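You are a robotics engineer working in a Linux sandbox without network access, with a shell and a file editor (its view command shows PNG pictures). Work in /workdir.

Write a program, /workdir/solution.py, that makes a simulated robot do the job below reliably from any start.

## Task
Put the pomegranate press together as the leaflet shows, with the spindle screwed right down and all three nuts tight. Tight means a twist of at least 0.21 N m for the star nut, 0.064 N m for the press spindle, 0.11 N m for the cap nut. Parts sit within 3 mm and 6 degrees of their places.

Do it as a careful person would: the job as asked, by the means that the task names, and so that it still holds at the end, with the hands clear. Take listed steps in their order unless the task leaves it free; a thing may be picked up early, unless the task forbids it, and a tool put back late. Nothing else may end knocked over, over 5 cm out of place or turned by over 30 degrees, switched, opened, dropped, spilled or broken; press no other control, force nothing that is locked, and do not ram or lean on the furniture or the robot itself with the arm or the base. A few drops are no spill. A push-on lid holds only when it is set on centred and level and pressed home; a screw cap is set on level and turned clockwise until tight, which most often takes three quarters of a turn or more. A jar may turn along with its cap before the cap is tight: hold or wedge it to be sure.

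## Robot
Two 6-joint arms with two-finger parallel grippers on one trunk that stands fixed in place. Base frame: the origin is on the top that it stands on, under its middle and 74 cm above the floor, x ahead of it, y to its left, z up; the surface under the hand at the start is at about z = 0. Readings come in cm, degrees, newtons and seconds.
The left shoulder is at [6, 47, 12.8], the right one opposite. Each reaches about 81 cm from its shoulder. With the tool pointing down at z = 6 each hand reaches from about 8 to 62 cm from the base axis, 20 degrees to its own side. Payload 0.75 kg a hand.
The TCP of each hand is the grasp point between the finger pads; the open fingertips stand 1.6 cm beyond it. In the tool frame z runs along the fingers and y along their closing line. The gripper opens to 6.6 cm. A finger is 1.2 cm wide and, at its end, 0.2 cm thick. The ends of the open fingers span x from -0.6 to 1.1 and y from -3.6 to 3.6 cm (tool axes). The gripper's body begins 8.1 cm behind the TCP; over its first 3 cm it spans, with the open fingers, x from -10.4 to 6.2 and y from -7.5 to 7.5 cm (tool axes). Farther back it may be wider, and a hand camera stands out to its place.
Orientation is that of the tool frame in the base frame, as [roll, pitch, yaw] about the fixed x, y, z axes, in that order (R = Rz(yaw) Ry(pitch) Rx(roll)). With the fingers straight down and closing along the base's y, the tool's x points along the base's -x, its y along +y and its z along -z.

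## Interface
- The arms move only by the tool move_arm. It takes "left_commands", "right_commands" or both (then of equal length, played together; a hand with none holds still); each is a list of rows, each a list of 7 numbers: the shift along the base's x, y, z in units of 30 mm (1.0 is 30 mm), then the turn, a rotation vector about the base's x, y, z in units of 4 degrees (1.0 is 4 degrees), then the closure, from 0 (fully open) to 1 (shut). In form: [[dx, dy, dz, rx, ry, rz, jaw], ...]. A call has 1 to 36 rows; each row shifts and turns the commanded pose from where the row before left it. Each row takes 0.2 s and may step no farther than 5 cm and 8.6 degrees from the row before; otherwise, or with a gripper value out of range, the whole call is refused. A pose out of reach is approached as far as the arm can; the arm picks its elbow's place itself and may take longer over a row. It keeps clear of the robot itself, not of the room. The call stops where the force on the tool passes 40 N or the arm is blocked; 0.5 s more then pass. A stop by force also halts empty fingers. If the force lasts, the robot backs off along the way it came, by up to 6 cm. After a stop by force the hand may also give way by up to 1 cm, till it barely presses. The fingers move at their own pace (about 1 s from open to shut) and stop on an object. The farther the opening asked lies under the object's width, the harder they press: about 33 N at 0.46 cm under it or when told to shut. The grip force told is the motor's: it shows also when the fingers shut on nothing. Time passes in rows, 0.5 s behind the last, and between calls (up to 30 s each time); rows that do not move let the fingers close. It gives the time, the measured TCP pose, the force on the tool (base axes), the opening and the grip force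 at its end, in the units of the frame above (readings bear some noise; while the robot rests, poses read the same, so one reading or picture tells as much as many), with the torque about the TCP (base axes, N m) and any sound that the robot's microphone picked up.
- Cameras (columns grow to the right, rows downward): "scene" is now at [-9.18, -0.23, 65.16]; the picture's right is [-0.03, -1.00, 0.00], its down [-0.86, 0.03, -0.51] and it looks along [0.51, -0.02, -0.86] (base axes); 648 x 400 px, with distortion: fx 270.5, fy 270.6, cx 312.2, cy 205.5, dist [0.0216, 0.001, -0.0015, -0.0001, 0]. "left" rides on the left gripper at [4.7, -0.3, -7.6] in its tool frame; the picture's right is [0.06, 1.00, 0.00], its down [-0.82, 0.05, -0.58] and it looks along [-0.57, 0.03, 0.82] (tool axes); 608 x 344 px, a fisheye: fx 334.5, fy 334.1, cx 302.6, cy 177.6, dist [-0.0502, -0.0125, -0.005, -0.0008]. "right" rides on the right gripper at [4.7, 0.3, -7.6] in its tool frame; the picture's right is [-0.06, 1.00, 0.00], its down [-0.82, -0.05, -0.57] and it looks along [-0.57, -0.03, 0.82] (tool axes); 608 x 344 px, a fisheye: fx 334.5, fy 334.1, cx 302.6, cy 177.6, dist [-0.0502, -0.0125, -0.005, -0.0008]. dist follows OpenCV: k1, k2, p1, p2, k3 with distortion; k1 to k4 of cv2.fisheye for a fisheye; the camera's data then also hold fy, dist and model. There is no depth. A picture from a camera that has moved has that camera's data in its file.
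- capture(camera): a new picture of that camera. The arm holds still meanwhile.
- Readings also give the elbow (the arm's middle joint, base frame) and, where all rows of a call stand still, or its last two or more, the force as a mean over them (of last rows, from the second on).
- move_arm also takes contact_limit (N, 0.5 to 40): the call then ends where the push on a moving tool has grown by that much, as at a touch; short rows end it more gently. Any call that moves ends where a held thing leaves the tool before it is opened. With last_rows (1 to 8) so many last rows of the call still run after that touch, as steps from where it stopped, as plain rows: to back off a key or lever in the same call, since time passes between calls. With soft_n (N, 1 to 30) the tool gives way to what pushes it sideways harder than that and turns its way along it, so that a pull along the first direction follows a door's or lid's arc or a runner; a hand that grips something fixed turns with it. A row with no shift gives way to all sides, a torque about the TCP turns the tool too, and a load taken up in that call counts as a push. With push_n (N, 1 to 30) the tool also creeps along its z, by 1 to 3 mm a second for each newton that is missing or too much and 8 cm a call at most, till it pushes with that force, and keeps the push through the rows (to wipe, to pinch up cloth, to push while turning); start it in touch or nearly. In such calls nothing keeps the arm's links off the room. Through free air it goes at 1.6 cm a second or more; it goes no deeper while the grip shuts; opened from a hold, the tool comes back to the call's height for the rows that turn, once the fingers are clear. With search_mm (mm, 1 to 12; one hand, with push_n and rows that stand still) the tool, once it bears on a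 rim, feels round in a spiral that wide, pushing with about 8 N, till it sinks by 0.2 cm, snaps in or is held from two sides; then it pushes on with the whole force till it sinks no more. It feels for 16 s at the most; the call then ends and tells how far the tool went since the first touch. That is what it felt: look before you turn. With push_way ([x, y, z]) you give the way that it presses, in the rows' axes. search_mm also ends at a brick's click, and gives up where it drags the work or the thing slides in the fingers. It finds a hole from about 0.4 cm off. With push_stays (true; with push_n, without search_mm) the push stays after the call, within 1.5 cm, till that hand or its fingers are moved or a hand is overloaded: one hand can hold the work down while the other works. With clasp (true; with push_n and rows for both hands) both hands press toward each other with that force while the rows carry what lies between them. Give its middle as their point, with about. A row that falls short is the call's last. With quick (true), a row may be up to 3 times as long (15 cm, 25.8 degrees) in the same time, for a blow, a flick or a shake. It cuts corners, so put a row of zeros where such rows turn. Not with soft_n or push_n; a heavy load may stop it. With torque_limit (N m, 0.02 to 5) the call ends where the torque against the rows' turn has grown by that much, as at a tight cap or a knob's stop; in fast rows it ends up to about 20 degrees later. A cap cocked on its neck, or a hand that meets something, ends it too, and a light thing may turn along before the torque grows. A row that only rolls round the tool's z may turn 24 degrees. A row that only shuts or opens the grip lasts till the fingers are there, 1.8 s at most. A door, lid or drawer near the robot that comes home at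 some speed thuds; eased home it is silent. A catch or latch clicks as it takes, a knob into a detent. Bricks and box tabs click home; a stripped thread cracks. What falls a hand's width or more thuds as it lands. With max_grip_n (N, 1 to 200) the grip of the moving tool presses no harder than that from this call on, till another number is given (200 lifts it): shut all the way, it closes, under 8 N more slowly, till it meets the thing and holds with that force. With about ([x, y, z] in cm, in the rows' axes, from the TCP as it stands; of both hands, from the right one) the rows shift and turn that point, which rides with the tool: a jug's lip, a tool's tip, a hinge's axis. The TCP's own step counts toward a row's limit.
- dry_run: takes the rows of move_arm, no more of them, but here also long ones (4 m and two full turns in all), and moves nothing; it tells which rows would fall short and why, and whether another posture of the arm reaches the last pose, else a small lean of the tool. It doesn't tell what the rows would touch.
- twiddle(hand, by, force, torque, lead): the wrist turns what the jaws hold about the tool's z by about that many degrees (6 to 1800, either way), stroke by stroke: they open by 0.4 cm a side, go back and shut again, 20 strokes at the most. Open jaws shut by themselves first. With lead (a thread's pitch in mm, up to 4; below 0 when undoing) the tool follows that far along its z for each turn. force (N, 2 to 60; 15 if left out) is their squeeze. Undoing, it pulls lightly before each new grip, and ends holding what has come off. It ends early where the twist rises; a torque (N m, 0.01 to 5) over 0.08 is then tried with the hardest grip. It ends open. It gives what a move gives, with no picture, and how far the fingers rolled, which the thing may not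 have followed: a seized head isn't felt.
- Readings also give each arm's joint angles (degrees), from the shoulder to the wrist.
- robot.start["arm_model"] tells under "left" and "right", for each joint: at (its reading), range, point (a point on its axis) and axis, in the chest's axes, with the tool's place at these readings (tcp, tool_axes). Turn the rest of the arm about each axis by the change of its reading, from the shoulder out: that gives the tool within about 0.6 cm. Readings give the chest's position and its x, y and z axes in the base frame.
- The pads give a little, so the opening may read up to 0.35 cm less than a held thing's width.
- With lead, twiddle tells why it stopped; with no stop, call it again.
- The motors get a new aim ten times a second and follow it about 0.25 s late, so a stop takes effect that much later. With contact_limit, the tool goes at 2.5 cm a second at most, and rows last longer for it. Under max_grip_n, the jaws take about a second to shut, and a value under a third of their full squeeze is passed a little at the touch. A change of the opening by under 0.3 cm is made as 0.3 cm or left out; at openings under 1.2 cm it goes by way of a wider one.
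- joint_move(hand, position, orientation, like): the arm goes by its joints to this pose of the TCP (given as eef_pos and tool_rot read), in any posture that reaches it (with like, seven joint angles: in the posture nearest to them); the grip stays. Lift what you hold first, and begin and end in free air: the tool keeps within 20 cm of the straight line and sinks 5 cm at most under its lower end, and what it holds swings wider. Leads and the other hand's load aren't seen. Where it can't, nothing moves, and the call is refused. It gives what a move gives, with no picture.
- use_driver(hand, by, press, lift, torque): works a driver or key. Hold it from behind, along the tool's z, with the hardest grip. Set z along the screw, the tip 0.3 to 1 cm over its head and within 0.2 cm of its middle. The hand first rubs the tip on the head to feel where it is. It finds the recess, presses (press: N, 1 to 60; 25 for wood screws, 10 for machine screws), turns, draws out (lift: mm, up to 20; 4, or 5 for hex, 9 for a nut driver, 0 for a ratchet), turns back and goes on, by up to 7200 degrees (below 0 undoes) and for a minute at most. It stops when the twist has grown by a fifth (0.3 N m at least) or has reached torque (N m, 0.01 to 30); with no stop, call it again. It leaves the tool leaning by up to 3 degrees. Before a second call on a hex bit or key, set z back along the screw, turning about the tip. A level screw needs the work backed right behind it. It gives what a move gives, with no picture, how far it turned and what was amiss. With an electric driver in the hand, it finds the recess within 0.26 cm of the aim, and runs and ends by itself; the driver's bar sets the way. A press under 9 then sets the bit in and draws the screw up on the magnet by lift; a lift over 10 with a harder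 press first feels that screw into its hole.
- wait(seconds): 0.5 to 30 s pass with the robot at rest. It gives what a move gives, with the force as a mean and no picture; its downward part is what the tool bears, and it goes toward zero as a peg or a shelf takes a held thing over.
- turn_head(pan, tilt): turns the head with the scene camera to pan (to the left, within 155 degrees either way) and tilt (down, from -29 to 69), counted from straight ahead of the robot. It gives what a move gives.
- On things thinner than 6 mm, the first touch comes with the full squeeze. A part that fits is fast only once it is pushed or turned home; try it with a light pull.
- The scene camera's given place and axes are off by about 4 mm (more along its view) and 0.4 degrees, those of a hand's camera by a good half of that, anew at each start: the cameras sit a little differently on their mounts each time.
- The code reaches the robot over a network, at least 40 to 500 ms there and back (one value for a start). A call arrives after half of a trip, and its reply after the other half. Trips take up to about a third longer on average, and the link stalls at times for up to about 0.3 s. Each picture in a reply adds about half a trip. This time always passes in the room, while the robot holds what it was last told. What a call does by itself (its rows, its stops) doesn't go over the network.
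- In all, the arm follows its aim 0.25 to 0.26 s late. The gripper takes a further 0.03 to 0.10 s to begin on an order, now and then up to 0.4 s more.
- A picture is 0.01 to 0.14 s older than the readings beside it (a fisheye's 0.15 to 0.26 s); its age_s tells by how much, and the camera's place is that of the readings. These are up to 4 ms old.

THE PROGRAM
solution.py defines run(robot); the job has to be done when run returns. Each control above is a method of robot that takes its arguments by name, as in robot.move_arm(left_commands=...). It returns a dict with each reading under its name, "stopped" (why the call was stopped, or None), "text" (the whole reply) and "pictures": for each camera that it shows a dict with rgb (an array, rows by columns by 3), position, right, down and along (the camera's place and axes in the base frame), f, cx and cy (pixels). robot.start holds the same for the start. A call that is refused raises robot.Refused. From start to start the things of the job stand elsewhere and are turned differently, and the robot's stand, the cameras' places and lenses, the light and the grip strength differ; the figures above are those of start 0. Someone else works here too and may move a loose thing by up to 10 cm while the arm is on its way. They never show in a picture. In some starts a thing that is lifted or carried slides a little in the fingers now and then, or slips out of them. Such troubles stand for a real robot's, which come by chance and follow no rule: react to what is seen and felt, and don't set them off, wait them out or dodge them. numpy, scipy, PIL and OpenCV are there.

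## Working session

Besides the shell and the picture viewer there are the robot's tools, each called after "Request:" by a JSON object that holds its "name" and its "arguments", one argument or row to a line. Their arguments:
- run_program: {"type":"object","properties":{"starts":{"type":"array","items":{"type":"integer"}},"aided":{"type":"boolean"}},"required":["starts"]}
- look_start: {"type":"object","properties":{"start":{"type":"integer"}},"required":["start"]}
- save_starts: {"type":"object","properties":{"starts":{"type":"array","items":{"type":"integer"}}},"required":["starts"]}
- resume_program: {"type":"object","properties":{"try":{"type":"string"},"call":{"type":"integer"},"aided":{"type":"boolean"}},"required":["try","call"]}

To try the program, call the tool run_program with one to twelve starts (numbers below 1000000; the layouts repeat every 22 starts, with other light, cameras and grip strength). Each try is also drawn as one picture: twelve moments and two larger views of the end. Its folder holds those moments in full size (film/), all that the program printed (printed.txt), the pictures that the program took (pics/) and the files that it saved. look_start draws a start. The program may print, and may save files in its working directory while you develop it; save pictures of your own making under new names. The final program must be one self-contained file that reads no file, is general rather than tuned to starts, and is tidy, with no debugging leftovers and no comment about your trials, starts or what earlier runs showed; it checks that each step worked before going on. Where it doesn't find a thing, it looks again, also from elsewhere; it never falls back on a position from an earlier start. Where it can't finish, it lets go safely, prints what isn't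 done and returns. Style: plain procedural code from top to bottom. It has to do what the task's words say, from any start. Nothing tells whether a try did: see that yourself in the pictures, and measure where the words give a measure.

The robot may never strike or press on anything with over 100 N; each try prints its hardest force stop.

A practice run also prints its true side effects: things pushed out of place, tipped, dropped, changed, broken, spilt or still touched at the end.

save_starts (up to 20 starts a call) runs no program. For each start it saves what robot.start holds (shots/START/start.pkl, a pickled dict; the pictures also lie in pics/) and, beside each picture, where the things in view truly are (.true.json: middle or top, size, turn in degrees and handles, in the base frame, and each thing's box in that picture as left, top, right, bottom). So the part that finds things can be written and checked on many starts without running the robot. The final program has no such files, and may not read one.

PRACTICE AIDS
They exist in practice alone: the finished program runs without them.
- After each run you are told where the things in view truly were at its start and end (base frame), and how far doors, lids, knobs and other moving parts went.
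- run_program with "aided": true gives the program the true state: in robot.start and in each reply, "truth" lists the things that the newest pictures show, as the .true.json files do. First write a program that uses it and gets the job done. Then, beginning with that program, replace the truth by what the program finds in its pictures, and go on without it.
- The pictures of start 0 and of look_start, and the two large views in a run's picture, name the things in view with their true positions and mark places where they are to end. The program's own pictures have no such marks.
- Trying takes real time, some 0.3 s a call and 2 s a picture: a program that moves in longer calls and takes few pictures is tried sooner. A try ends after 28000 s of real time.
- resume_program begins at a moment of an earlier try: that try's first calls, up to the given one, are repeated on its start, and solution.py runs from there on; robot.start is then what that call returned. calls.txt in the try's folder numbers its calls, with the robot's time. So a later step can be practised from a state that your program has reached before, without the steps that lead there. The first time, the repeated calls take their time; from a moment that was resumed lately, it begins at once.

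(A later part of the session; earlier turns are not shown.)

```bash
cd /workdir && cat src/g_move.py src/h_look.py
```

```text
from f_room import *
# ---------------------------------------------------------------- moving the arms

FULL_GAP = 6.6
JOINT_PLAY = np.array([0.1, 1.0, 0.4, 0.13, 0.18, 0.16])
BEARS_WEIGHT = np.array([0, 1, 1, 0, 0, 0])
MISS_WEIGHTS = np.array([1, 1, 0.3, 0.02, 0.02, 0.1])


class Trouble(Exception):
    """A step did not work; the job goes on by trying it afresh."""


def new_arm(start, side):
    T = read_pose(start, side)
    told = inv(T) @ camera_pose(start["pictures"][side])
    return Record(side=side, q=inverse(side, T), aim=T, aim_known=False, jaw=0.0, gap=start[side + "_finger_gap"],
                  errors=np.zeros(12), told_mount=told, mount=told, calibrated=False, sag=np.array([0, 0.8, 0.3, 0, 0, 0]),
                  play=JOINT_PLAY.copy(), load=None, load_gap=0.0, hand=frame(T))


def command(job, name, **arguments):
    """Calls the robot and takes over its readings."""
    try:
        job.reply = getattr(job.robot, name)(**arguments)
    except job.robot.Refused as refusal:
        raise Trouble(f"{name} was refused: {refusal}")
    for side, arm in job.arms.items():
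        q = inverse(side, read_pose(job.reply, side))
        arm.q = arm.q if q is None else q
        arm.gap = job.reply[side + "_finger_gap"]
        arm.hand.T = hand_pose(arm)
    for arm in job.arms.values():
        if arm.load is not None and (arm.gap < 0.5 * arm.load_gap or "left the tool" in (job.reply["stopped"] or "")):
            thing, arm.load = arm.load, None
            thing.T, thing.parent, thing.seen = flat(*world(thing)[:2, 3]), None, False
            lose_aim(arm)
            raise Trouble(f"{thing.name} slipped out of the fingers")
    return job.reply


def lose_aim(arm):
    """The robot has chosen its commanded pose itself; it lies near the pose that was reached."""
    arm.aim, arm.aim_known = forward(arm.side, arm.q - arm.sag), False


def regain_aim(job, arm):
    """Gives the arm a known commanded pose again. Only in free air."""
    aim = forward(arm.side, np.clip(arm.q - arm.sag * BEARS_WEIGHT, JOINT_LOW, JOINT_HIGH))
    angles = Rotation.from_matrix(aim[:3, :3]).as_euler("xyz", degrees=True)
    try:
        command(job, "joint_move", hand=arm.side, position=aim[:3, 3].tolist(), orientation=angles.tolist(),
                like=job.reply[arm.side + "_joint angles"])
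    except Trouble:
        return
    arm.aim, arm.aim_known, arm.sag = aim, True, arm.sag * BEARS_WEIGHT


def play(job, arm, rows, **options):
    """False if the robot stopped or fell short."""
    for k in range(0, len(rows), 36):
        reply = command(job, "move_arm", **{arm.side + "_commands": rows[k:k + 36]}, **options)
        if reply["stopped"] or "short" in reply["text"]:
            lose_aim(arm)
            return False
    return True


def send(job, arm, poses, **options):
    """Plays these commanded poses."""
    rows = []
    for T in poses:
        shift, turn = (T - arm.aim)[:3, 3], rotvec(T @ inv(arm.aim))
        parts = int(max(norm(shift) / 4.8, norm(turn) / 8.3)) + 1
        rows += [[*map(float, np.r_[shift / 3, turn / 4] / parts), float(arm.jaw)]] * parts
        arm.aim = T
    return play(job, arm, rows, **options)


def roll(job, arm, degrees, rate=23.0, **options):
    """Turns the tool about its own axis, by so many degrees a row at the most. Above zero screws in."""
    count = int(abs(degrees) / (rate if arm.aim_known else min(rate, 8.3))) + 1
    row = [0.0, 0.0, 0.0, *map(float, arm.aim[:3, 2] * degrees / count / 4), float(arm.jaw)]
    arm.aim = arm.aim @ spin(degrees)
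    return play(job, arm, [row] * count, **options)


def follow(job, arm, path, free=True, **options):
    """Drives through the motor angles, aiming beyond them by what each joint's friction holds back."""
    ways = [np.zeros(6)]
    for step in np.diff([arm.q] + path, axis=0):
        ways.append(np.clip(ways[-1] + step / 0.04, -1, 1))
    aims = [q - arm.sag + way * arm.play for q, way in zip([arm.q] + path, [ways[1], *ways[1:]])]
    aims += [aims[-1]] * 2 + [path[-1] - arm.sag] * free
    done = send(job, arm, [forward(arm.side, q) for q in aims], **options)
    if done and free:
        surprise = (arm.q - path[-1]) * (np.abs(ways[-1]) == 1)
        arm.sag += surprise * np.maximum(0.6 * BEARS_WEIGHT, 0.1 if arm.aim_known else 0.5)
        arm.play = np.clip(arm.play - surprise * ways[-1] * (0.05 + 0.15 * BEARS_WEIGHT), 0.4 * JOINT_PLAY, 2.5 * JOINT_PLAY)
    return done


def relax(job, arm):
    """Aims at the middle of the joints' play, so that the arm neither presses nor creeps."""
    send(job, arm, [forward(arm.side, arm.q - arm.sag)])


def miss(arm, goal, point=(0, 0, 0), q=None):
    now = true_pose(arm, arm.q if q is None else q)
    return np.r_[apply(goal, point) - apply(now, point), rotvec(goal @ inv(now))]


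def fine_step(arm, goal, point):
    """The turns of the shoulder and the wrist that bring a point of the tool to its place nearby.

    The friction of the waist and the elbow would throw the point sideways, so they rest."""
    fine, step = [1, 3, 4, 5], np.zeros(6)
    for _ in range(2):
        error = miss(arm, goal, point, arm.q + step)
        J = np.array([error - miss(arm, goal, point, arm.q + step + np.eye(6)[j] * 0.1) for j in fine]) / 0.1
        step[fine] += np.linalg.lstsq(J.T * MISS_WEIGHTS[:, None], error * MISS_WEIGHTS, rcond=0.02)[0]
    return step


def settle(job, arm, goal, point=(0, 0, 0), tolerance=0.05):
    """Brings a point of the tool to its place."""
    for attempt in range(7):
        error = miss(arm, goal, point)
        if norm(error * MISS_WEIGHTS) < tolerance * max(1, 0.35 * attempt):
            return True
        if norm(error[:2]) > 0.3 or abs(error[2]) > 0.6 or norm(error[3:5]) > 0.8:
            q = motor_angles(arm, goal)
        else:
            step = fine_step(arm, goal, point)
            q = arm.q + np.clip(step, -1, 1) * (np.abs(step) > (0, 0.1, 0, 0.05, 0.05, 0.15))
        if q is None or not follow(job, arm, [q]):
            break
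    return False


def slide(job, arm, goal, step=1.0, **options):
    """A straight move of the tool."""
    path = line_path(arm, hand_pose(arm), goal, step)
    if path is None:
        raise Trouble("a straight move is out of reach")
    return follow(job, arm, path, **options)


def travel(job, arm, goal, ignore=()):
    """A move through free air, round whatever is in the way."""
    for _ in range(3):
        room = surroundings(job, arm, ignore)
        drifted = not arm.aim_known or norm(arm.sag * (1 - BEARS_WEIGHT)) > 0.3
        if drifted and clearance(room, hand_pose(arm)) > 2.0:
            regain_aim(job, arm)
        margins = (1.8, 0.9) if arm.calibrated else (3.5, 2.5)
        path = plan(arm, room, goal, margins[0]) or plan(arm, room, goal, margins[1])
        if path is None:
            break
        if follow(job, arm, path):
            return
    raise Trouble("no free way to a pose")


def approach(job, arm, goal, ignore=()):
    """A straight move where that is free, else one round what is in the way."""
    room, path = surroundings(job, arm, ignore), line_path(arm, hand_pose(arm), goal)
    if path is not None and all(clearance(room, true_pose(arm, q)) > 0.4 for q in path):
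        follow(job, arm, path)
    else:
        travel(job, arm, goal, ignore)


def rise(job, arm, height):
    """Lifts the tool straight up, as far as it reaches."""
    goal = raised(hand_pose(arm), height)
    while line_path(arm, hand_pose(arm), goal) is None and miss(arm, goal)[2] > 0.5:
        goal = raised(goal, -0.3)
    for _ in range(3):
        slide(job, arm, goal, 0.6)
        if miss(arm, goal)[2] < 0.4:
            break


def park(job, arm):
    sign = np.sign(SHOULDER[arm.side][1])
    goal = tool_pose((27, 54 * sign, 27), 18 * sign)
    if norm(miss(arm, goal)[:3]) > 3:
        travel(job, arm, goal)


def set_gap(job, arm, gap, force=200):
    arm.jaw = float(np.clip(1 - gap / FULL_GAP, 0, 1))
    for _ in range(4):
        before = arm.gap
        send(job, arm, [arm.aim] * 2, max_grip_n=force)
        if abs(arm.gap - gap) < 0.12 or abs(arm.gap - before) < 0.03:
            break
from g_move import *
from scipy.optimize import least_squares
# ---------------------------------------------------------------- measuring with the hand cameras

FINGER_OUTLINE = np.array([(-3.3, 0.88, -7.2), (-0.1, 0, 1.66), (0.9, 0, 1.7), (0.85, 0.25, 1.62), (1.76, 2.15, -2.85),
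                           (2.54, 2.0, -4.29), (2.54, 2.6, -4.29), (3.2, 3.0, -5.6), (2.0, 5.0, -8.1), (0, 3, -9.5)])


def finger_shape(sign):
    shape = new_shape()
    for a, b, count in (((1.0, -0.009, 1.699), (-0.133, -0.02, 1.686), 6), ((-0.133, -0.02, 1.686), (-2.572, 0.661, -5), 24),
                        ((0.881, 0.323, 1.5), (1.682, 2.027, -2.5), 20), ((2.559, 1.6, -4.332), (2.559, 2.2, -4.332), 4)):
        add_line(shape, np.multiply(a, (1, sign, 1)), np.multiply(b, (1, sign, 1)), count)
    return shape


def finger_mask(lens, mount, gap):
    mask = np.zeros(lens.size[::-1], np.uint8)
    outline = np.linspace(FINGER_OUTLINE, np.roll(FINGER_OUTLINE, -1, 0), 8, endpoint=False, axis=1).reshape(-1, 3)
    for sign in (-1, 1):
        pixels = project(lens, apply(inv(mount), (outline + (0, gap / 2, 0)) * (1, sign, 1)))
        cv2.fillPoly(mask, [np.round(pixels * 8).astype(np.int32)], 1, shift=3)
    return cv2.dilate(mask, np.ones((5, 5), np.uint8)).astype(np.float32)


def hand_view(job, arm):
    picture = job.robot.capture(camera=arm.side)["pictures"][arm.side]
    q = inverse(arm.side, camera_pose(picture) @ inv(arm.told_mount))
    arm.q = arm.q if q is None else q
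    arm.hand.T = hand_pose(arm)
    view = make_view(picture, frame(arm.hand.T @ arm.mount))
    view.mask = finger_mask(view.lens, arm.mount, arm.gap)
    return view


def looking_at(arm, point, distance, azimuth, lean=0.0, bank=0.0):
    """The tool pose that shows the point between the fingers."""
    T = tool_pose((0, 0, 0), azimuth, lean) @ pose(R=rot((bank, 0, 0)))
    return shifted(T, point - apply(T @ arm.mount, (0, 0, distance)))


def bring_camera(job, arm, point, distance, like):
    """Travels to a free pose, turned much like the given one, from which the hand's camera shows the point."""
    room, across = surroundings(job, arm), unit(np.cross(point - SHOULDER[arm.side], UP))
    changes = itertools.product((0, -30, 30, -70, 70, -120, 120, 180), (0, 12, -12, 25, -25, 40), (0, 3, 7, 12))
    for turn, lean, farther in sorted(changes, key=lambda change: np.abs(change) @ (0.1, 0.25, 0.7)):
        T = pose(R=rot(across * lean)) @ spin(turn) @ like
        T = shifted(T, point - apply(T @ arm.mount, (0, -1.5, distance + farther)))
        if within_limits(motor_angles(arm, T), 2) and tilt_of(T @ arm.mount) > 115 and clearance(room, T, 2) > 2 and plan(arm, room, T):
            return travel(job, arm, T)
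    raise Trouble("the camera can't be brought over a place")


def calibrate_mount(job, arm):
    """Finds where the camera really sits from the edges of the fingers at several openings."""
    camera = frame(arm.told_mount, (0.17, 0.17, 0.3, 0.17, 0.17, 0.17))
    sights = []
    for gap in (3.0, 4.8, FULL_GAP):
        set_gap(job, arm, gap)
        relax(job, arm)
        view = make_view(job.robot.capture(camera=arm.side)["pictures"][arm.side], camera)
        sights.append((view, [frame(pose((0, sign * arm.gap / 2, 0)), shape=finger_shape(sign)) for sign in (-1, 1)], []))
    fit(sights, (25, 14, 8, 4, 2))
    arm.mount = camera.T


def shift_scores(view, edges, reach):
    """For each shift of the edges in the picture, how well they then lie on edges that run the same way."""
    if not hasattr(view, "slopes"):
        clear = 1 if view.mask is None else 1 - view.mask[..., None]
        soft = 10 * view.light ** (0.5 / GAMMA)
        view.slopes = [cv2.Sobel(soft, -1, dx, 1 - dx) / 8 * clear for dx in (1, 0)]
    gx, gy = (cv2.copyMakeBorder(g, *[reach] * 4, cv2.BORDER_CONSTANT) for g in view.slopes)
    some = slice(None, None, len(edges.index) // 130 + 1)
    scores = []
    for (x, y), (a, b) in zip(np.round(edges.pixels[some]).astype(int), edges.normals[some]):
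        X, Y = (g[y:y + 2 * reach + 1, x:x + 2 * reach + 1] for g in (gx, gy))
        strength = np.maximum(norm(X * a + Y * b) - norm(X * b - Y * a), 0)
        scores.append(strength / (strength + 6))
    return cv2.GaussianBlur(np.mean(scores, 0), (0, 0), 1.2)


def search(view, body, bodies, solids, radius, turns=(0,)):
    """Moves the frame that carries the bodies to where their edges match best, and refines it. Gives the match."""
    start, camera = body.T, world(view.camera)
    guesses = []
    for turn in turns:
        body.T = start @ spin(turn)
        found = [visible_edges(view, other, bodies + solids) for other in bodies]
        edges = Record(**{key: np.concatenate([getattr(e, key) for e in found]) for key in ("index", "pixels", "normals")})
        if len(edges.index) < 10:
            continue
        middle = np.vstack([apply(world(e.body), e.points) for e in found]).mean(0)
        reach = int(min(radius * view.lens.f[0] / norm(middle - camera[:3, 3]), 60)) + 2
        scores = shift_scores(view, edges, reach)
        rows, columns = np.nonzero(scores == cv2.dilate(scores, np.ones((5, 5))))
        for k in np.argsort(-scores[rows, columns])[:3]:
            ray = camera[:3, :3] @ pixel_rays(view.lens, pixels_of(view, middle) + (columns[k] - reach, rows[k] - reach))[0]
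            sight = middle - camera[:3, 3]
            shift = ray * (sight[2] / ray[2] if unit(sight)[2] < -0.5 else norm(sight)) - sight
            above = np.eye(4) if body.parent is None else world(body.parent)
            guesses.append((scores[rows[k], columns[k]], inv(above) @ shifted(world(body), shift)))
    guesses.sort(key=lambda guess: -guess[0])
    best = 0.0, start, None
    for score, T in guesses[:4]:
        if score > 0.7 * guesses[0][0]:
            body.T = T
            fit([(view, bodies, solids)], (6, 3, 2))
            best = max(best, (agreement(view, bodies, solids), body.T, body.covariance), key=lambda found: found[0])
    _, body.T, body.covariance = best
    return best[0]


def solve_errors(arm, mark, sightings):
    """Joint offsets and gains, and the mark's place, that explain all sightings of it. Gives each one's misfit."""
    first = mark.T

    def misfits(x):
        arm.errors, mark.T = x[:12], first @ flat(x[12], x[13], 0, x[14])
        return np.array([weight @ as_six(inv(true_pose(arm, q) @ seen) @ mark.T) for q, seen, weight in sightings])

    spread = np.r_[0.7, 0.7, 0.7, 2, 2.5, 4, np.full(6, 0.8), 1, 1, 3]
    x = least_squares(lambda x: np.r_[misfits(x).ravel(), x / spread], np.zeros(15), loss="soft_l1", f_scale=1.5).x
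    return norm(misfits(x))


def calibrate_arm(job, arm, mark, count):
    """Looks at a thing from well spread postures to learn how the tool's true pose differs from the read one."""
    set_gap(job, arm, FULL_GAP)
    room = surroundings(job, arm)
    large = mark.kind == "base"
    centre = apply(mark.T, (0, -2, 4) if large else (0, 0, 1))
    toward = bearing(centre - SHOULDER[arm.side])
    poses = [looking_at(arm, centre, distance, toward + azimuth, lean, bank) for distance in ((26, 32) if large else (21, 26))
             for azimuth in range(-120, 121, 30) for lean in (-10, 10, 30, 45) for bank in (-12, 12)]
    poses = [(motor_angles(arm, T), T) for T in poses]
    poses = [(q, T) for q, T in poses if within_limits(q, 4) and abs(q[3]) < 50 and clearance(room, T, 3) > 4]
    sightings, visited = [], [arm.q]
    for _ in range(2 * count):
        if not poses or len(sightings) >= count:
            break
        spread = [min(norm((q - v) * (2, 2, 1, 2, 1, 0.5)) for v in visited) for q, _ in poses]
        q, T = poses.pop(int(np.argmax(spread)))
        try:
            travel(job, arm, T)
        except Trouble:
            continue
        visited.append(q)
        view = hand_view(job, arm)
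        mark.T = flat(*mark.T[:2, 3], 0, yaw_of(mark.T))
        seen = frame(mark.T, (2, 2, 1, 3, 3, 6), shape=mark.shape)
        carried = [frame(thing.T, parent=seen, shape=thing.shape) for thing in job.things.values() if thing.parent is mark]
        first = len(sightings) < 2
        if search(view, seen, [seen] + carried, [], 4.5 if first else 2, range(-12, 13, 4) if first else (-2, 2)) > 0.3:
            doubt = 2 * seen.covariance + np.diag(np.square([0.1, 0.1, 0.1, 0.25, 0.25, 0.35]))
            sightings.append((arm.q, inv(arm.hand.T) @ seen.T, np.linalg.cholesky(np.linalg.inv(doubt)).T))
            misfits = solve_errors(arm, mark, sightings)
    if len(sightings) < 3 or np.median(misfits) > 5:
        raise Trouble(f"the {mark.kind} was not seen well enough to calibrate the {arm.side} arm")
    arm.calibrated = True
    print('  calibrated', arm.side, misfits, arm.errors)  #DBG
```

```bash
cd /workdir && cat src/i_find.py src/x_tail.py
```

```text
from h_look import *
from scipy.ndimage import binary_fill_holes, maximum_filter
# ---------------------------------------------------------------- finding things on the table

CELL = 0.3
TABLE = np.stack(np.meshgrid(np.arange(-4, 74, CELL), np.arange(-75, 52, CELL), [0.0], indexing="ij"), -1)[:, :, 0]


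def look(colour, level, turns=(0,), rest=np.eye(4), least=0.19, perch=0.0):
    """colour: (low, high) of brightness, redness and yellowness against the table's; level: the height of the outline;
    rest: how it lies; least: the score that counts as a find; perch: the height of things that it may lie on."""
    return Record(low=np.array(colour[0]), high=np.array(colour[1]), level=level, turns=turns, rest=rest, least=least,
                  perch=perch)


RED = (-1.6, 0.3, -0.5), (0.3, 1.4, -0.1)
STEEL = (-1.2, -0.25, -0.35), (0.7, -0.08, -0.12)
PALE = (-0.5, -0.25, -0.35), (0.7, -0.06, -0.08)
SHINY = (-1.2, -0.25, -0.4), (1.0, -0.05, -0.08)
WHITE = (0.12, -0.25, -0.35), (0.9, -0.08, -0.12)
DARK = (-1.8, -0.25, -0.4), (-0.45, -0.04, -0.08)
BROWN = (-1.3, 0.06, -0.08), (-0.45, 0.25, 0.15)
SHADED = (-1.1, -0.08, -0.12), (-0.4, 0.05, 0.1)
GOLD = (-1.2, -0.05, 0.22), (0.7, 0.4, 2.0)
WOOD = (-0.5, -0.04, -0.06), (0.4, 0.05, 0.12)
ALL_ROUND = range(0, 360, 15)
LYING_SPINDLE = pose((0, 0, 1.3)) @ nod(90) @ pose((0, 0, -5))
LOOKS = {
    "base": look(RED, 1.3, ALL_ROUND),
    "leaflet": look(PALE, 0, (-4, 4), least=0.1),
    "rack": look(BROWN, 0.8, ALL_ROUND),
    "bar": look(RED, 1.3, range(0, 180, 10)),
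    "pan": look(STEEL, 0.8, ALL_ROUND),
    "grip": look(RED, 1.0),
    "basket": look(SHADED, 5.5),
    "disc": look(WHITE, 1.0),
    "plunger": look(DARK, 0.45),
    "catcher": look(STEEL, 2.0),
    "cup": look(PALE, 4.0),
    "star": look(DARK, 1.2),
    "cap": look(GOLD, 0.9),
    "spindle": look(SHINY, 1.3, ALL_ROUND, LYING_SPINDLE, least=0.12, perch=0.9),
    "washer": look(GOLD, 0.2, perch=1.5),
    "tube": look(SHINY, 0.8, range(0, 180, 15), pose((0, 0, 0.8)) @ nod(90) @ pose((0, 0, -4.55))),
}
LARGE = ("base", "leaflet", "rack", "bar", "pan")
ANY_TURN = {"star": (-20, 0, 20), "grip": range(-40, 41, 10)}


def tints(view):
    """Brightness, redness and yellowness of each pixel, as logarithms and against those of the wooden table."""
    if not hasattr(view, "tints"):
        r, g, b = np.moveaxis(np.log(view.light) / GAMMA, -1, 0)
        raw = np.stack([g, r - g, g - b], -1)
        pixels = pixels_of(view, TABLE[::3, ::3])
        some = sample(raw, pixels[in_picture(view.lens, pixels)])
        wood = some[np.all(np.abs(some - (4.9, 0.23, 0.35)) < (0.7, 0.11, 0.14), axis=1)]
        wood = wood[wood[:, 0] > np.median(wood[:, 0]) - 0.25] if len(wood) else np.array([(4.9, 0.23, 0.35)])
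        view.tints = (raw - np.median(wood, 0)).astype(np.float32)
        for _ in range(2):
            bare = likeness(view, *WOOD)[::4, ::4, None]
            drift = cv2.GaussianBlur(view.tints[::4, ::4] * bare, (0, 0), 6) / (cv2.GaussianBlur(bare, (0, 0), 6)[..., None] + 0.05)
            view.tints -= cv2.resize(drift, tuple(view.lens.size))
    return view.tints


def likeness(view, low, high):
    """From 0 to 1, how well each pixel lies within these tints."""
    beyond = np.maximum(np.maximum(low - tints(view), tints(view) - high), 0) / (0.12, 0.04, 0.05)
    return np.exp(-0.5 * (beyond ** 2).sum(-1)).astype(np.float32)


def shows(view, pixels):
    return in_picture(view.lens, pixels, 0) & (True if view.mask is None else sample(view.mask, pixels) < 0.5)


def from_above(view, image, level):
    """An image of this view as seen from above at one height."""
    pixels = pixels_of(view, TABLE + UP * level)
    return sample(image, pixels) * shows(view, pixels)


def on_floor(view, pixels):
    """The points of the table's plane that these pixels show."""
    camera = world(view.camera)
    rays = pixel_rays(view.lens, pixels) @ camera[:3, :3].T
    return (camera[:3, 3] + rays * camera[2, 3] / np.maximum(-rays[:, 2:], 0.01)).reshape(pixels.shape[:-1] + (3,))


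def table_edge(view):
    """Where the wooden table ends on the right."""
    wood = from_above(view, likeness(view, *WOOD), 0)[(TABLE[:, 0, 0] > 26) & (TABLE[:, 0, 0] < 66)]
    return float(TABLE[0, np.argmax(wood.mean(0) > 0.4), 1])


def middle_of(shape, T):
    corners = apply(T, shape.corners)
    return (corners.max(0) + corners.min(0)) / 2


def outline_filter(shape, T):
    """Weights that reward a colour within the shape's outline from above and punish it just outside."""
    half = int(norm(apply(T, shape.corners)[:, :2]).max() / CELL) + 6
    x, y = np.mgrid[-half:half + 1, -half:half + 1] * CELL
    eye, back = UP * 900, inv(T)
    rays = (np.stack([x, y, 0 * x], -1).reshape(-1, 3) - eye) @ T[:3, :3]
    inside = binary_fill_holes(first_hit(shape, apply(back, eye), rays).reshape(x.shape) < 9)
    around = maximum_filter(inside, 9) & ~maximum_filter(inside, 3)
    return (inside / inside.sum() - 0.8 * around / around.sum()).astype(np.float32)


def coloured_places(view, kind, spec, hidden, edge):
    """Poses at which the view has a patch with the colour and the outline of this kind of thing, the best first."""
    like, open_ = likeness(view, spec.low, spec.high), 1 - hidden.astype(np.float32)
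    guessed = cv2.GaussianBlur(like * open_, (0, 0), 2) / (cv2.GaussianBlur(open_, (0, 0), 2) + 0.05)
    image = from_above(view, np.where(hidden, guessed, like), spec.level)
    weights = outline_filter(SHAPES[kind], spec.rest)
    centre, size = ((len(weights) - 1) / 2,) * 2, weights.shape
    scores = np.array([cv2.filter2D(image, -1, cv2.warpAffine(weights, cv2.getRotationMatrix2D(centre, turn, 1), size),
                                    borderType=cv2.BORDER_CONSTANT) for turn in spec.turns])
    on_table = (TABLE[..., 1] > edge - 1) & (TABLE[..., 0] < WALL - 4)
    peaks = np.argwhere((scores == maximum_filter(scores, (3, 11, 11), mode="wrap")) & (scores > 0.15) & on_table)
    peaks = sorted(map(tuple, peaks), key=lambda peak: -scores[peak])[:40]
    return [flat(*TABLE[i, j], spec.turns[k]) @ spec.rest for k, i, j in peaks]


def match_on_table(view, thing, T, solids, radius, turns=(0,)):
    """Slides and turns a thing from the pose T till it fits the view. Gives the match and the pose."""
    turn = 0 if thing.kind in ROUND and tilt_of(T) < 20 else 10
    spot = frame(pose(middle_of(thing.shape, T)), (radius, radius, 0.1, 0.3, 0.3, turn))
    body = frame(inv(spot.T) @ T, parent=spot, shape=thing.shape)
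    body.name = thing.name  #DBG
    return search(view, spot, [body], solids, radius, turns), world(body)


def silhouette(view, solids, pixels):
    """How far off the solids are met behind these pixels; inf where none is."""
    camera = world(view.camera)
    rays, depth = pixel_rays(view.lens, pixels) @ camera[:3, :3].T, np.full(len(pixels), np.inf)
    for solid in solids:
        back = inv(world(solid))
        depth = np.minimum(depth, first_hit(solid.shape, apply(back, camera[:3, 3]), rays @ back[:3, :3].T))
    return depth


def hidden_by(view, solids):
    """The pixels that show these solids."""
    pixels = np.stack(np.meshgrid(*(np.arange(0.5, size, 2) for size in view.lens.size)), -1)
    met = silhouette(view, solids, pixels.reshape(-1, 2)).reshape(pixels.shape[:2]) < np.inf
    return np.kron(met, np.ones((2, 2), bool))


def colour_match(view, kind, T, solids, edge):
    """From 0 to 1, how well a thing at T has its own colour within its outline and bare table around it.

    A standing tube mirrors its surroundings and has no colour of its own."""
    if kind == "tube" and tilt_of(T) < 20:
        return 0.9
    corners = pixels_of(view, apply(T, SHAPES[kind].corners))
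    low, high = corners.min(0), corners.max(0)
    step = max(0.7, np.sqrt(np.prod(high - low)) / 40)
    grid = np.stack(np.meshgrid(*(np.arange(a - 7 * step, b + 7 * step, step) for a, b in zip(low, high))), -1)
    own, others = (silhouette(view, bodies, grid.reshape(-1, 2)).reshape(grid.shape[:2])
                   for bodies in ([frame(T, shape=SHAPES[kind])], solids))
    inside, shown = binary_fill_holes(own < np.inf), shows(view, grid)
    around = maximum_filter(inside, 13) & ~maximum_filter(inside, 5) & shown & (others == np.inf)
    around &= on_floor(view, grid)[..., 1] > edge + 1
    seen = inside & shown & (others >= own)
    coloured = sample(likeness(view, LOOKS[kind].low, LOOKS[kind].high), grid)[seen].sum() / max(seen.sum(), 0.5 * inside.sum(), 1)
    bare = (sample(likeness(view, *WOOD), grid)[around].sum() + 8) / (around.sum() + 10)
    return float(coloured * bare)


def is_loose(thing):
    return thing.parent is None


def height_under(T, shape, others):
    """The height of the other things at the middle of a shape at T."""
    x, y, _ = middle_of(shape, T)
    return max([top for other in others for px, py, radius, top in posts_of(other) if np.hypot(x - px, y - py) < radius] + [0])


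def sightings(job, view, thing, solids, hidden):
    """Where the view may show the thing, as (score, pose), the likeliest first."""
    spec, rack, found = LOOKS[thing.kind], job.things["rack"], []
    poses = [(T, height_under(T, thing.shape, solids)) for T in coloured_places(view, thing.kind, spec, hidden, job.edge)]
    poses = [raised(T, height) for T, height in poses if height <= spec.perch][:7]
    racked = [rack.T @ pose(place) for place in RACK_PLACES.get(thing.kind, []) if rack.seen]
    poses += [T for T in racked if not height_under(T, thing.shape, [other for other in solids if other is not rack])]
    turns = (-5, 5) if len(spec.turns) > 1 else ANY_TURN.get(thing.kind, (0,))
    for T in poses:
        match, T = match_on_table(view, thing, T, solids, 9 if thing.kind == "leaflet" else 1.2, turns)
        if not any(norm((T[:3, 3] - place)[:2]) < 1.2 for place in thing.not_at):
            home = rack if thing.kind in RACK_PLACES else job.things["base"]
            far = norm(T[:3, 3] - home.T[:3, 3]) / 65 * (home.seen and thing.kind not in LARGE)
            found.append((match * colour_match(view, thing.kind, T, solids, job.edge) / (1 + 2 * far ** 4), T))
    return sorted(found, key=lambda sighting: -sighting[0])


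def stock_rack(job):
    """Puts the tubes and washers that have not left the rack on their places there."""
    rack = job.things["rack"]
    for kind in ("tube", "washer"):
        for number, place in enumerate(RACK_PLACES[kind], 1):
            thing = job.things[f"{kind} {number}"]
            if thing.racked:
                thing.T, thing.seen = rack.T @ pose(place), rack.seen


def assign(job, view, things):
    """Gives each of these things the sighting that suits all of them best, if there is one."""
    solids = [other for other in job.things.values() if other.seen and not any(other is thing for thing in things)]
    hidden = hidden_by(view, solids)
    seen = {thing.kind: sightings(job, view, thing, solids, hidden) for thing in things}
    places, options = [], {}
    for row, thing in enumerate(things):
        spec = LOOKS[thing.kind]
        for score, T in seen[thing.kind][::-1]:
            ray = unit(np.r_[middle_of(thing.shape, T)[:2], spec.level] - world(view.camera)[:3, 3])
            column = next((k for k, place in enumerate(places) if norm(place - ray) < 0.028), len(places))
            places[column:column + 1] = [ray]
            if score > spec.least:
                options[row, column] = score * (1.5 if thing.seen and norm((T - thing.T)[:2, 3]) < 2 else 1), T
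    job.scores = {things[r].name: round(s, 2) for (r, c), (s, _) in sorted(options.items(), key=lambda o: o[1][0])}  #DBG
    worth = np.zeros((len(things), len(places) + len(things)))
    for key, (score, _) in options.items():
        worth[key] = score
    for key in zip(*linear_sum_assignment(-worth)):
        if key in options:
            things[key[0]].seen, things[key[0]].T = True, options[key][1]


def map_clutter(job, view):
    """Posts over all that is neither bare table nor a known thing, as high as the head's view allows it to be."""
    known = [thing for thing in job.things.values() if thing.seen]
    known += [frame(pose((x, y, 0)), shape=turned([(r + 1, 0), (r + 1, min(top, 20)), (0, min(top, 20))], []))
              for x, y, r, top in ROBOT_POSTS]
    strange = (likeness(view, *WOOD) < 0.1) & ~maximum_filter(binary_fill_holes(hidden_by(view, known)), 9)
    strange = cv2.morphologyEx(strange.astype(np.float32), cv2.MORPH_OPEN, np.ones((3, 3)))
    ground = lattice((0, 70), (job.edge + 3, 58), (0, 0), 1.5)
    filled = np.array([sample(strange, pixels_of(view, ground + UP * z)) > 0.4 for z in range(27)])
    heights = np.cumprod(filled, axis=0).sum(0)
    job.clutter = [(x, y, 1.1, top if top > 24 else min(top + 1, 9)) for (x, y, _), top in zip(ground, heights) if top]
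    job.clutter += [(x, job.edge - 17, 6, 14) for x in range(14, 75, 6)]


def head_view(job, pan=0):
    command(job, "turn_head", pan=pan, tilt=56)
    picture = job.robot.capture(camera="scene")["pictures"]["scene"]
    return make_view(picture, frame(shifted(camera_pose(picture), job.head_shift)))


def follow_base(job, view, radius, turns):
    """Finds the base, with the parts on it, near its last place. Gives the match."""
    base = job.things["base"]
    base.prior, base.sigma = base.T, np.array([radius, radius, 0.1, 0.3, 0.3, 10])
    match = search(view, base, with_parts(job, base), [], radius, turns)
    base.T, base.sigma = flat(*base.T[:2, 3], 0, yaw_of(base.T)), np.zeros(6)
    return match


def survey(job, view):
    """Finds what is on the table in a picture of the head's camera."""
    solids, job.edge = [], table_edge(view)
    for kind in LARGE:
        thing = job.things[kind]
        if kind == "base" and thing.seen:
            follow_base(job, view, 11, range(-24, 25, 6))
        elif is_loose(thing) and not (kind == "leaflet" and thing.seen):
            for score, T in sightings(job, view, thing, solids, hidden_by(view, solids))[:1]:
                if score > LOOKS[kind].least:
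                    thing.seen, thing.T = True, T
        if is_loose(thing) and thing.seen:
            solids += with_parts(job, thing)
    stock_rack(job)
    assign(job, view, [thing for thing in job.things.values()
                       if is_loose(thing) and not thing.racked and thing.kind not in LARGE + ("spindle",)])
    map_clutter(job, view)


def sweep(job, things, count):
    """Looks for things with the right hand's camera, first round the places where they are likeliest."""
    arm = job.arms["right"]
    spots = list(lattice((6, 58), (job.edge + 8, 8), (0, 0), 14))
    for _ in range(count):
        lost = [thing for thing in things if not thing.seen]
        if not lost or not spots:
            break
        likeliest = lost[0].T[:3, 3] if lost[0].T[0, 3] < WALL else job.things["rack"].T[:3, 3] + (3, 8, 0)
        spot = spots.pop(int(np.argmin(norm(np.array(spots) - likeliest))))
        try:
            bring_camera(job, arm, spot, 27, tool_pose(spot, bearing(spot - SHOULDER[arm.side]), -15))
        except Trouble:
            continue
        assign(job, hand_view(job, arm), lost)
        print('  sweep', [thing.name for thing in lost], job.scores)  #DBG
import pickle, os, sys, time, numpy as np
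np.set_printoptions(precision=2,suppress=True,linewidth=250)
np.set_printoptions(legacy='1.25')
NAMES={'press base':'base','juice cup':'cup','seed catcher':'catcher','juice pan':'pan','drain disc':'disc','press basket':'basket','press plunger':'plunger','spacer tube':'tube','crossbar':'bar','washer':'washer','star nut':'star','press spindle':'spindle','hand grip':'grip','cap nut':'cap'}
def truth_pose(o):
    k=NAMES[o['name']]; c=np.array(o['centre']); T=flat(*c,o['yaw'])@pose(R=rot((o['tilt'],0,0)))
    return T@pose((0,{'base':3.4,'pan':1.58}.get(k,0),-o['size'][2]/2))
def truth_things(truth):
    out={}
    for o in truth or []:
        if o['name'] in NAMES:
            k=NAMES[o['name']]; n=k
            if k in('tube','washer','star'): n=k+(' 2' if k+' 1' in out else ' 1')
            out[n]=truth_pose(o)
    return out
class Spy:
    "records calls and pictures"
    def __init__(s,robot): s.r=robot; s.start=robot.start; s.Refused=robot.Refused; s.log=[]; s.n=0; s.last=robot.start; s.truth=robot.start.get('truth'); s.known=truth_things(s.truth); s.job=None; os.makedirs('shots',exist_ok=True)
    def __getattr__(s,name):
        def call(**kw):
            r=getattr(s.r,name)(**kw)
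            if 'time' in r and 'left_eef_pos' in r: s.last=r
            for c,p in (r.get('pictures') or {}).items():
                s.truth=r.get('truth'); s.known.update(truth_things(s.truth)); p=dict(p); p['rgb']=cv2.imencode('.jpg',p['rgb'],[1,97,cv2.IMWRITE_JPEG_SAMPLING_FACTOR,0x111111])[1]
                pickle.dump(dict(cam=c,pic=p,truth=r.get('truth'),call=len(s.log)+1,job=frozen(s.job),state={k:v for k,v in s.last.items() if k not in('pictures','text','truth')}),open(f'shots/{s.n:03d}.pkl','wb')); s.n+=1; SHOT[0]=s.n-1
            s.log.append((name,kw,{k:v for k,v in r.items() if k not in('pictures','truth')}))
            extra=[l for l in r.get('text','').split('\n') if any(w in l for w in ('sound','heard','thud','crack','click'))] if name!='capture' else []
            if (r.get('stopped') and 'torque_limit' not in kw) or extra: print('  !!',len(s.log),name,r.get('stopped'),extra)
            return r
        return call
    def save(s,**extra): pickle.dump(dict(log=s.log,**extra),open('data.pkl','wb'))
SHOT=[0]
def frozen(job):
    if job is None: return None
    r,rep=job.robot,job.reply; job.robot=None; job.reply={k:v for k,v in rep.items() if k not in('pictures','truth')}
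    for t in job.things.values(): t.shape=None
    b=pickle.dumps(job); job.robot,job.reply=r,rep
    for t in job.things.values(): t.shape=SHAPES[t.kind]
    return b
def thaw(b,robot=None):
    job=pickle.loads(b); job.robot=robot
    for t in job.things.values():
        t.shape=SHAPES[t.kind]
        vars(t).setdefault('failed',[])
        if hasattr(t,'spec'): t.spec=PARTS[('lying ' if t.spec.leans[0]==SLANTS[0] else '')+t.kind]
    if robot is not None: robot.job=job
    return job
def mark(job,name):
    open(f'state_{name}.pkl','wb').write(frozen(job)); print(f'== {name} call {len(job.robot.log)} shot {SHOT[0]} t={job.reply.get("time")}',flush=True)
def restore(robot,run,name): return thaw(open(f'/workdir/runs/{run}/state_{name}.pkl','rb').read(),robot)

_search=search
def draw(view,bodies,solids,tag):
    if not view.lens.fisheye: return
    im=cv2.resize((255*(view.rgb[:,:,::-1]/255.)**.75).astype(np.uint8),None,fx=1.5,fy=1.5,interpolation=cv2.INTER_CUBIC) if not hasattr(view,'im') else view.im
    for b in bodies:
        e=visible_edges(view,b,list(bodies)+list(solids))
        if not len(e.index): continue
        find_edges(e,2); w=edge_errors(e,1.0)[2]
        for p,ww in zip(e.pixels,w): cv2.circle(im,tuple(np.round(((p+.5)*1.5-.5)*16).astype(int)),16,(0,255,0) if ww>.15 else (255,0,255),-1,cv2.LINE_AA,4)
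    if not hasattr(view,'im'): view.no=SHOT[0]; view.tag=''
    view.im=im; view.tag+=tag+' '; o=im[::-1,::-1].copy(); cv2.putText(o,f'{view.no} {view.tag}',(4,16),0,.6,(0,255,255),1)
    os.makedirs('fits',exist_ok=True); cv2.imwrite(f'fits/{view.no:03d}.jpg',o,[1,85])
def search(view,body,bodies,solids,*a,**k):
    m=_search(view,body,bodies,solids,*a,**k); draw(view,bodies,solids,f"{getattr(bodies[0],'name','')} {m:.2f}"); return m
def nearest_true(job,th):
    T=truth_things(job.robot.truth); B=job.robot.known.get('base'); est=inv(job.things['base'].T)@world(th)
    c=[inv(B)@P for n,P in T.items() if n.split()[0]==th.kind and B is not None]
    return (min(c,key=lambda P:norm(P[:3,3]-est[:3,3])) if c else None),est
def truly(job,th):
    P,est=nearest_true(job,th); B=job.robot.known.get('base')
    return '' if P is None else f'| true {P[:3,3]} tilt {tilt_of(P):.0f} yaw {yaw_of(P):.0f} base {as_six(B)[[0,1,5]].round(1)}'
def debug_truth(job,arm):
    th=arm.load; P,est=nearest_true(job,th)
    if P is not None:
        mid=(0,0,th.shape.corners[:,2].max()/2)
        print('  est-true (mid)',apply(est,mid)-apply(P,mid),'tilt',round(tilt_of(est),1),round(tilt_of(P),1),'yaw',round(wrap(yaw_of(est)-yaw_of(P),180),1) if is_keyed(th) else '')
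_new_job=new_job; _run=run
def new_job(robot):
    job=_new_job(robot)
    if isinstance(robot,Spy): robot.job=job
    return job
def logged(f,robot):
    "runs f with prints going to log.txt; only a digest is printed"
    import io,contextlib,traceback
    robot=Spy(robot)
    with open('log.txt','w',buffering=1) as out, contextlib.redirect_stdout(out):
        try: f(robot)
        except Exception: print('CRASH',traceback.format_exc()[-900:])
    robot.save(); L=open('log.txt').read().split('\n'); last=[l for l in L if l.startswith('==')][-1:]
    print(last,[l[:70] for l in L if l.startswith(('Trouble','CRASH','Not','The'))][:8])
def run(robot): logged(_run,robot)
```

```bash
cd /workdir && cat e5.py; echo -----; cat ghost.py; echo ----; cat both.sh build.py rp.py lg.py fm.py ed.py; ls; ls runs | tail -30
```

```text
def tru(job,arm,thing,tag=''):
    hand_view(job,arm); r=job.reply
    print('   ',tag,'q6',round(arm.q[5],1),'gap',arm.gap,'twist',round(twist_of(job,arm),2),r['right_force'],truly(job,thing),'t',r['time'])
def start_on(job,arm,thing):
    fetch(job,thing); carry_over(job,arm,wrist=0); T=line_up(job,arm)
    ok=lower(job,arm,T,thing.depth-.85,.12); tru(job,arm,thing,'lowered')
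    let_go(job,arm); set_gap(job,arm,4.2); tru(job,arm,thing,'released')
    thing.T=flat(*thing.seat[:2],18.5,yaw_of(thing.T))
    m,off=measure_seated(job,arm,thing,hand_view(job,arm),(-20,0,20)); print('   seen',m,off)
    p=world(thing)[:3,3]; T=tool_pose((p[0],p[1],19.5),yaw_of(hand_pose(arm))+180)
    settle(job,arm,T,(0,0,.5),.05); relax(job,arm); tru(job,arm,thing,'centred')
def exp(robot):
    job=restore(robot,'021_start83','washer 2'); arm=job.arms['right']
    for t in job.things.values():
        if hasattr(t,'spec'): t.spec=PARTS[t.kind]
    thing=job.things['star 1']; start_on(job,arm,thing)
    for k in range(4):
        r=command(job,'twiddle',hand='right',by=900,force=5,torque=.3,lead=1.25); print([l for l in r['text'].split('\n') if not l.startswith(('left','right_','chest','head','time'))],r['stopped'])
        tru(job,arm,thing,'twiddled')
    lose_aim(arm); arm.jaw=1-arm.gap/6.6
    set_gap(job,arm,4.2); rise(job,arm,3); check_seated(job,arm,thing); mark(job,'s1')
    thing=job.things['star 2']; start_on(job,arm,thing)
    for k in range(10):
        roll(job,arm,-150-arm.q[5]); set_gap(job,arm,0,3); g=arm.gap; f=job.reply['right_finger_force']
        ok=roll(job,arm,150-arm.q[5],torque_limit=.06); tru(job,arm,thing,f'stroke {g} {f} {ok}'); set_gap(job,arm,3.9,3)
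        if not ok: break
    for k in range(5):
        set_gap(job,arm,4.2); roll(job,arm,-30-arm.q[5]); tru(job,arm,thing,'open'); set_gap(job,arm,0); tw=[]
        for j in range(4+3*k):
            roll(job,arm,3); tw.append(round(twist_of(job,arm),2))
        print('   twists',tw); tru(job,arm,thing,'held')
    set_gap(job,arm,4.2); tru(job,arm,thing,'open'); rise(job,arm,3)
def run(robot): logged(exp,robot)
-----
import sys,time,io,contextlib,traceback
exec(open('rp.py').read())
import t4
def upd(arm): arm.hand.T=hand_pose(arm)
ROWS=[0]
def follow(job,arm,path,free=True,**o): arm.q=np.array(path[-1]); upd(arm); ROWS[0]+=len(path)+8; return True
def set_gap(job,arm,gap,force=200): arm.jaw=1-gap/6.6; arm.gap=gap if gap else PARTS[job.cur.kind].width-.05; ROWS[0]+=10
def relax(job,arm): ROWS[0]+=5
def regain_aim(job,arm): pass
def roll(job,arm,d,rate=23,**o): arm.q[5]+=d; upd(arm); return 'torque_limit' not in o
def hand_view(job,arm): ROWS[0]+=10
def look_past_load(*a): pass
def measure_held(*a): return .5
def measure_holder(*a): return .5
def follow_base(*a): return .5
def measure_loose(*a): ROWS[0]+=10
def measure_seated(job,arm,thing,*a): return .5,np.zeros(3)
def calibrate_mount(*a): pass
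def calibrate_arm(job,arm,*a): arm.calibrated=True
def tighten(*a): return True
def look_round(job): [park(job,a) for a in job.arms.values()]
def truly(*a): return ''
def debug_truth(*a): pass
def mark(*a): pass
for k in eval(sys.argv[1]) if __name__=='__main__' else []:
    job=thaw(open(f'v/job{k}.pkl','rb').read()); T=t4.truth_all(k); sh=(T['base']-job.things['base'].T)[:3,3]*(1,1,0); job.reply={h+n:[0,0,0] for h in ('left','right') for n in('_force','_ft_torque','_finger_force')}; job.reply['stopped']=None
    for n,th in job.things.items():
        if n=='spindle':
            o=[o for o in t4.tr.things(k)+[o for s in t4.data(k)['shots'] for o in s['truth']] if o['name']=='press spindle'][0]
            th.T=flat(*o['centre'][:2],.8) if o['tilt']<20 else flat(*o['centre'][:2],o['centre'][2]-1.3,o['yaw']-90)@pose((.7,0,0))@LYING_SPINDLE
            th.T=shifted(th.T,-sh); th.seen=True
        if not th.seen:
            c=[X for m,X in T.items() if m.split()[0]==th.kind]; o=job.things['star 1'].T
            th.T=shifted(flat(*max(c,key=lambda X:norm((X-o)[:3,3]))[:2,3]),-sh); th.seen=True
    map_clutter(job,t4.views(k)[0])
    job.arms['right'].calibrated=True; out=[]; ROWS[0]=0; t0=time.time()
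    for a in job.arms.values(): a.aim_known=True
    for n in STEPS:
        th=job.cur=job.things[n]; f=io.StringIO(); err=''
        with contextlib.redirect_stdout(f):
            st=frozen(job)
            try: fit_part(job,th)
            except Trouble as e:
                open(f'v/g{k}_{n}.pkl','wb').write(st); open(f'v/g{k}_{n}_end.pkl','wb').write(frozen(job))
                err=f'!!{e} [{traceback.extract_tb(e.__traceback__)[-2].name}]'; th.T=flat(*th.spec.seats[th.number]) if hasattr(th,'spec') and n!='spindle' else flat(0,0,13.7); th.parent=job.things['base']
                for a in job.arms.values(): a.load=None; a.q=motor_angles(a,tool_pose((27,54*np.sign(SHOULDER[a.side][1]),27),0)); upd(a)
        L=f.getvalue().split('\n'); g=[l.split()[1] for l in L if l.startswith('  grasp')]; h=[l.split()[1][0]+l.split()[2] for l in L if l.startswith('  handover')]
        if h or err or min(map(float,g+['9']))<1: out.append(f"{n} {' '.join(g+h)} {err}")
        if 'dragged' in f.getvalue(): out.append('DRAG')
    print(k,round(time.time()-t0),ROWS[0]//5,out,flush=True)
----
(OMP_NUM_THREADS=1 python $1 'range(0,11)' $2 > v/a.txt 2>&1 & OMP_NUM_THREADS=1 python $1 'range(11,22)' $2 > v/b.txt 2>&1; wait); cat v/a.txt v/b.txt
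import sys,re,glob
def body(final):
    out=[]
    for f in sorted(glob.glob('/workdir/src/[a-w]_*.py')):
        s=open(f).read()
        s=re.sub(r'^from [a-z]_\w+ import \*\n','',s,flags=re.M)
        if 'a_geo' not in f: s=re.sub(r'^from scipy.*\n','',s,flags=re.M)
        if final: s=re.sub(r'^.*#DBG\n','',s,flags=re.M)
        out.append(s.strip('\n'))
    return '\n\n\n'.join(out)+'\n'
if __name__=='__main__':
    if sys.argv[1]=='final': s=body(True)
    else: s=body(False)+'\n'+open('/workdir/src/x_tail.py').read()+'\n'+(open(sys.argv[1]).read() if sys.argv[1]!='dev' else '')
    open('/workdir/solution.py','w').write(s); compile(s,'solution.py','exec')
import sys,pickle,glob
exec(open('/workdir/build.py').read().split("if __name__")[0])
exec(body(False)); exec(open('/workdir/src/x_tail.py').read())
def rdir(n): return glob.glob(f'/workdir/runs/{n:03d}_*' if isinstance(n,int) else f'/workdir/runs/{n[0]:03d}_start{n[1]}')[0]
def load(n): return pickle.load(open(rdir(n)+'/data.pkl','rb'))
def state(n,name): return thaw(open(rdir(n)+f'/state_{name}.pkl','rb').read())
def shot(n,i):
    "job (as it was when the picture was taken), view and record of a recorded picture"
    s=pickle.load(open(rdir(n)+f'/shots/{i:03d}.pkl','rb')); p=s['pic']; p['rgb']=cv2.imdecode(p['rgb'],1); job=thaw(s['job'])
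    job.robot=Record(capture=lambda camera:{'pictures':{camera:p}},truth=s['truth'],known=truth_things(s['truth']))
    v=make_view(p,frame(shifted(camera_pose(p),job.head_shift))) if s['cam']=='scene' else hand_view(job,job.arms[s['cam']])
    return job,v,s
from mt import mont
def over(view,bodies,solids=(),sc=1.5,crop=False,tag=''):
    im=cv2.resize((255*(view.rgb[:,:,::-1]/255.)**.75).astype(np.uint8),None,fx=sc,fy=sc,interpolation=cv2.INTER_CUBIC); P=[]
    for b in bodies:
        e=visible_edges(view,b,list(bodies)+list(solids))
        if not len(e.index): continue
        find_edges(e,2); w=edge_errors(e,1.0)[2]; P.append((e.pixels+.5)*sc-.5)
        for p,ww in zip(P[-1],w): cv2.circle(im,tuple(np.round(p*16).astype(int)),16,(0,255,0) if ww>.15 else (255,0,255),-1,cv2.LINE_AA,4)
    if crop and P:
        P=np.vstack(P); a=np.maximum(P.min(0)-25,0).astype(int); b=(P.max(0)+25).astype(int); im=im[a[1]:b[1],a[0]:b[0]]
    im=im[::-1,::-1].copy() if view.lens.fisheye else im
    cv2.putText(im,str(tag),(4,16),0,.6,(0,255,255),1); return im
def dimfit(sights,P,Sg,reaches=(4,3,2,2,1.5)):
    "bodies with .make(P) are rebuilt; frames with sigma are free"
    keys=list(Sg); P0=dict(P); free=[]
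    for view,bodies,_ in sights:
        for f in chain(view.camera)+[g for b in bodies for g in chain(b)]:
            if f.sigma.any() and not any(f is g for g in free): free.append(f)
    allb={id(b):b for _,bs,os_ in sights for b in bs+os_ if hasattr(b,'make')}
    sigma=np.r_[np.maximum(np.concatenate([f.sigma for f in free]),1e-5),[Sg[k] for k in keys]]
    for reach in reaches:
      for tol in reach*np.array([.6,.4]):
        made={}
        for b in allb.values():
            if b.make not in made: made[b.make]=[b.make(P)]+[b.make({**P,k:P[k]+.01}) for k in keys]
            b.shape=made[b.make][0]
        H=np.diag(sigma**-2.); pull=H@np.r_[np.concatenate([as_six(inv(f.prior)@f.T) for f in free]),[P[k]-P0[k] for k in keys]]
        for view,bodies,others in sights:
            for b in bodies:
                e=visible_edges(view,b,bodies+others)
                if not len(e.index): continue
                find_edges(e,reach); placed,err,w,g=edge_errors(e,tol); J=edge_jacobian(e,placed,g,free); K=np.zeros((len(err),len(keys)))
                if hasattr(b,'make'):
                    T=world(b); eye=apply(inv(T),world(view.camera)[:3,3])
                    for j,sh in enumerate(made[b.make][1:]): K[:,j]=(((edges_seen_from(sh,eye)[0][e.index]-e.points)@T[:3,:3].T)*g).sum(1)/.01
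                J=np.c_[J,K]; W=J.T*w/tol**2; H+=W@J; pull+=W@err
        st=np.linalg.solve(H,-pull)
        for i,f in enumerate(free): f.T=f.T@from_six(st[6*i:6*i+6])
        for j,k in enumerate(keys): P[k]+=st[6*len(free)+j]
    sd=np.sqrt(np.diag(np.linalg.inv(H)))[6*len(free):]
    print({k:f'{P[k]:.3f}~{s:.3f}' for k,s in zip(keys,sd)})
search=_search
import sys,glob,re
# lg.py RUN START FROM TO [drop-regex]
f=glob.glob(f'runs/{int(sys.argv[1]):03d}_start{sys.argv[2]}/log.txt')[0]; on=sys.argv[3]=='-'
drop=sys.argv[5] if len(sys.argv)>5 else r'survey|at grasp'
for l in open(f):
    if not on and re.search(sys.argv[3],l): on=True
    elif on and len(sys.argv)>4 and re.search(sys.argv[4],l): print(l[:100].rstrip()); break
    if on and not re.search(drop,l): print(re.sub(r' +',' ',l.rstrip()).replace('[ ','[').replace(' ]',']')[:170])
import sys,cv2,glob
from mt import mont
a=sys.argv[1].split(',');run=glob.glob(f'runs/{int(a[0]):03d}_start'+(a[1] if len(a)>1 else '*'))[0]; sel=eval(sys.argv[2]); cols=int(sys.argv[3]) if len(sys.argv)>3 else 2; sc=float(sys.argv[4]) if len(sys.argv)>4 else .75
ims=[cv2.imread(f'{run}/fits/{i:03d}.jpg') for i in sel]; ims=[i for i in ims if i is not None]
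mont([cv2.resize(i,None,fx=sc,fy=sc,interpolation=cv2.INTER_AREA) for i in ims],cols,'v/o.png')
def edit(f,*pairs):
    s=open(f).read()
    for a,b in pairs:
        assert a in s,a
        s=s.replace(a,b)
    open(f,'w').write(s)
both.sh
build.py
dv.py
e1.py
e2.py
e3.py
e4.py
e5.py
ed.py
fits
fm.py
ghost.py
lg.py
mont.py
mt.py
old
pics
plot.py
rp.py
runs
shots
solution.py
src
stack.py
start0
t1.py
t2.py
t3.py
t4.py
t5.py
t6.py
t7.py
t_base.py
t_err.py
t_err2.py
t_fing.py
t_lag.py
t_p1.py
t_p2.py
t_parts.py
t_plan.py
top.py
tr.py
v
z1.py
z2.py
018_start49
018_start50
018_start51
018_start52
018_start53
018_start54
019_start55
019_start56
019_start57
019_start58
019_start59
019_start60
019_start61
019_start62
019_start63
019_start64
019_start65
020_start10
020_start17
020_start2
020_start4
021_start66
021_start68
021_start70
021_start73
021_start75
021_start76
021_start81
021_start83
022_start83
```

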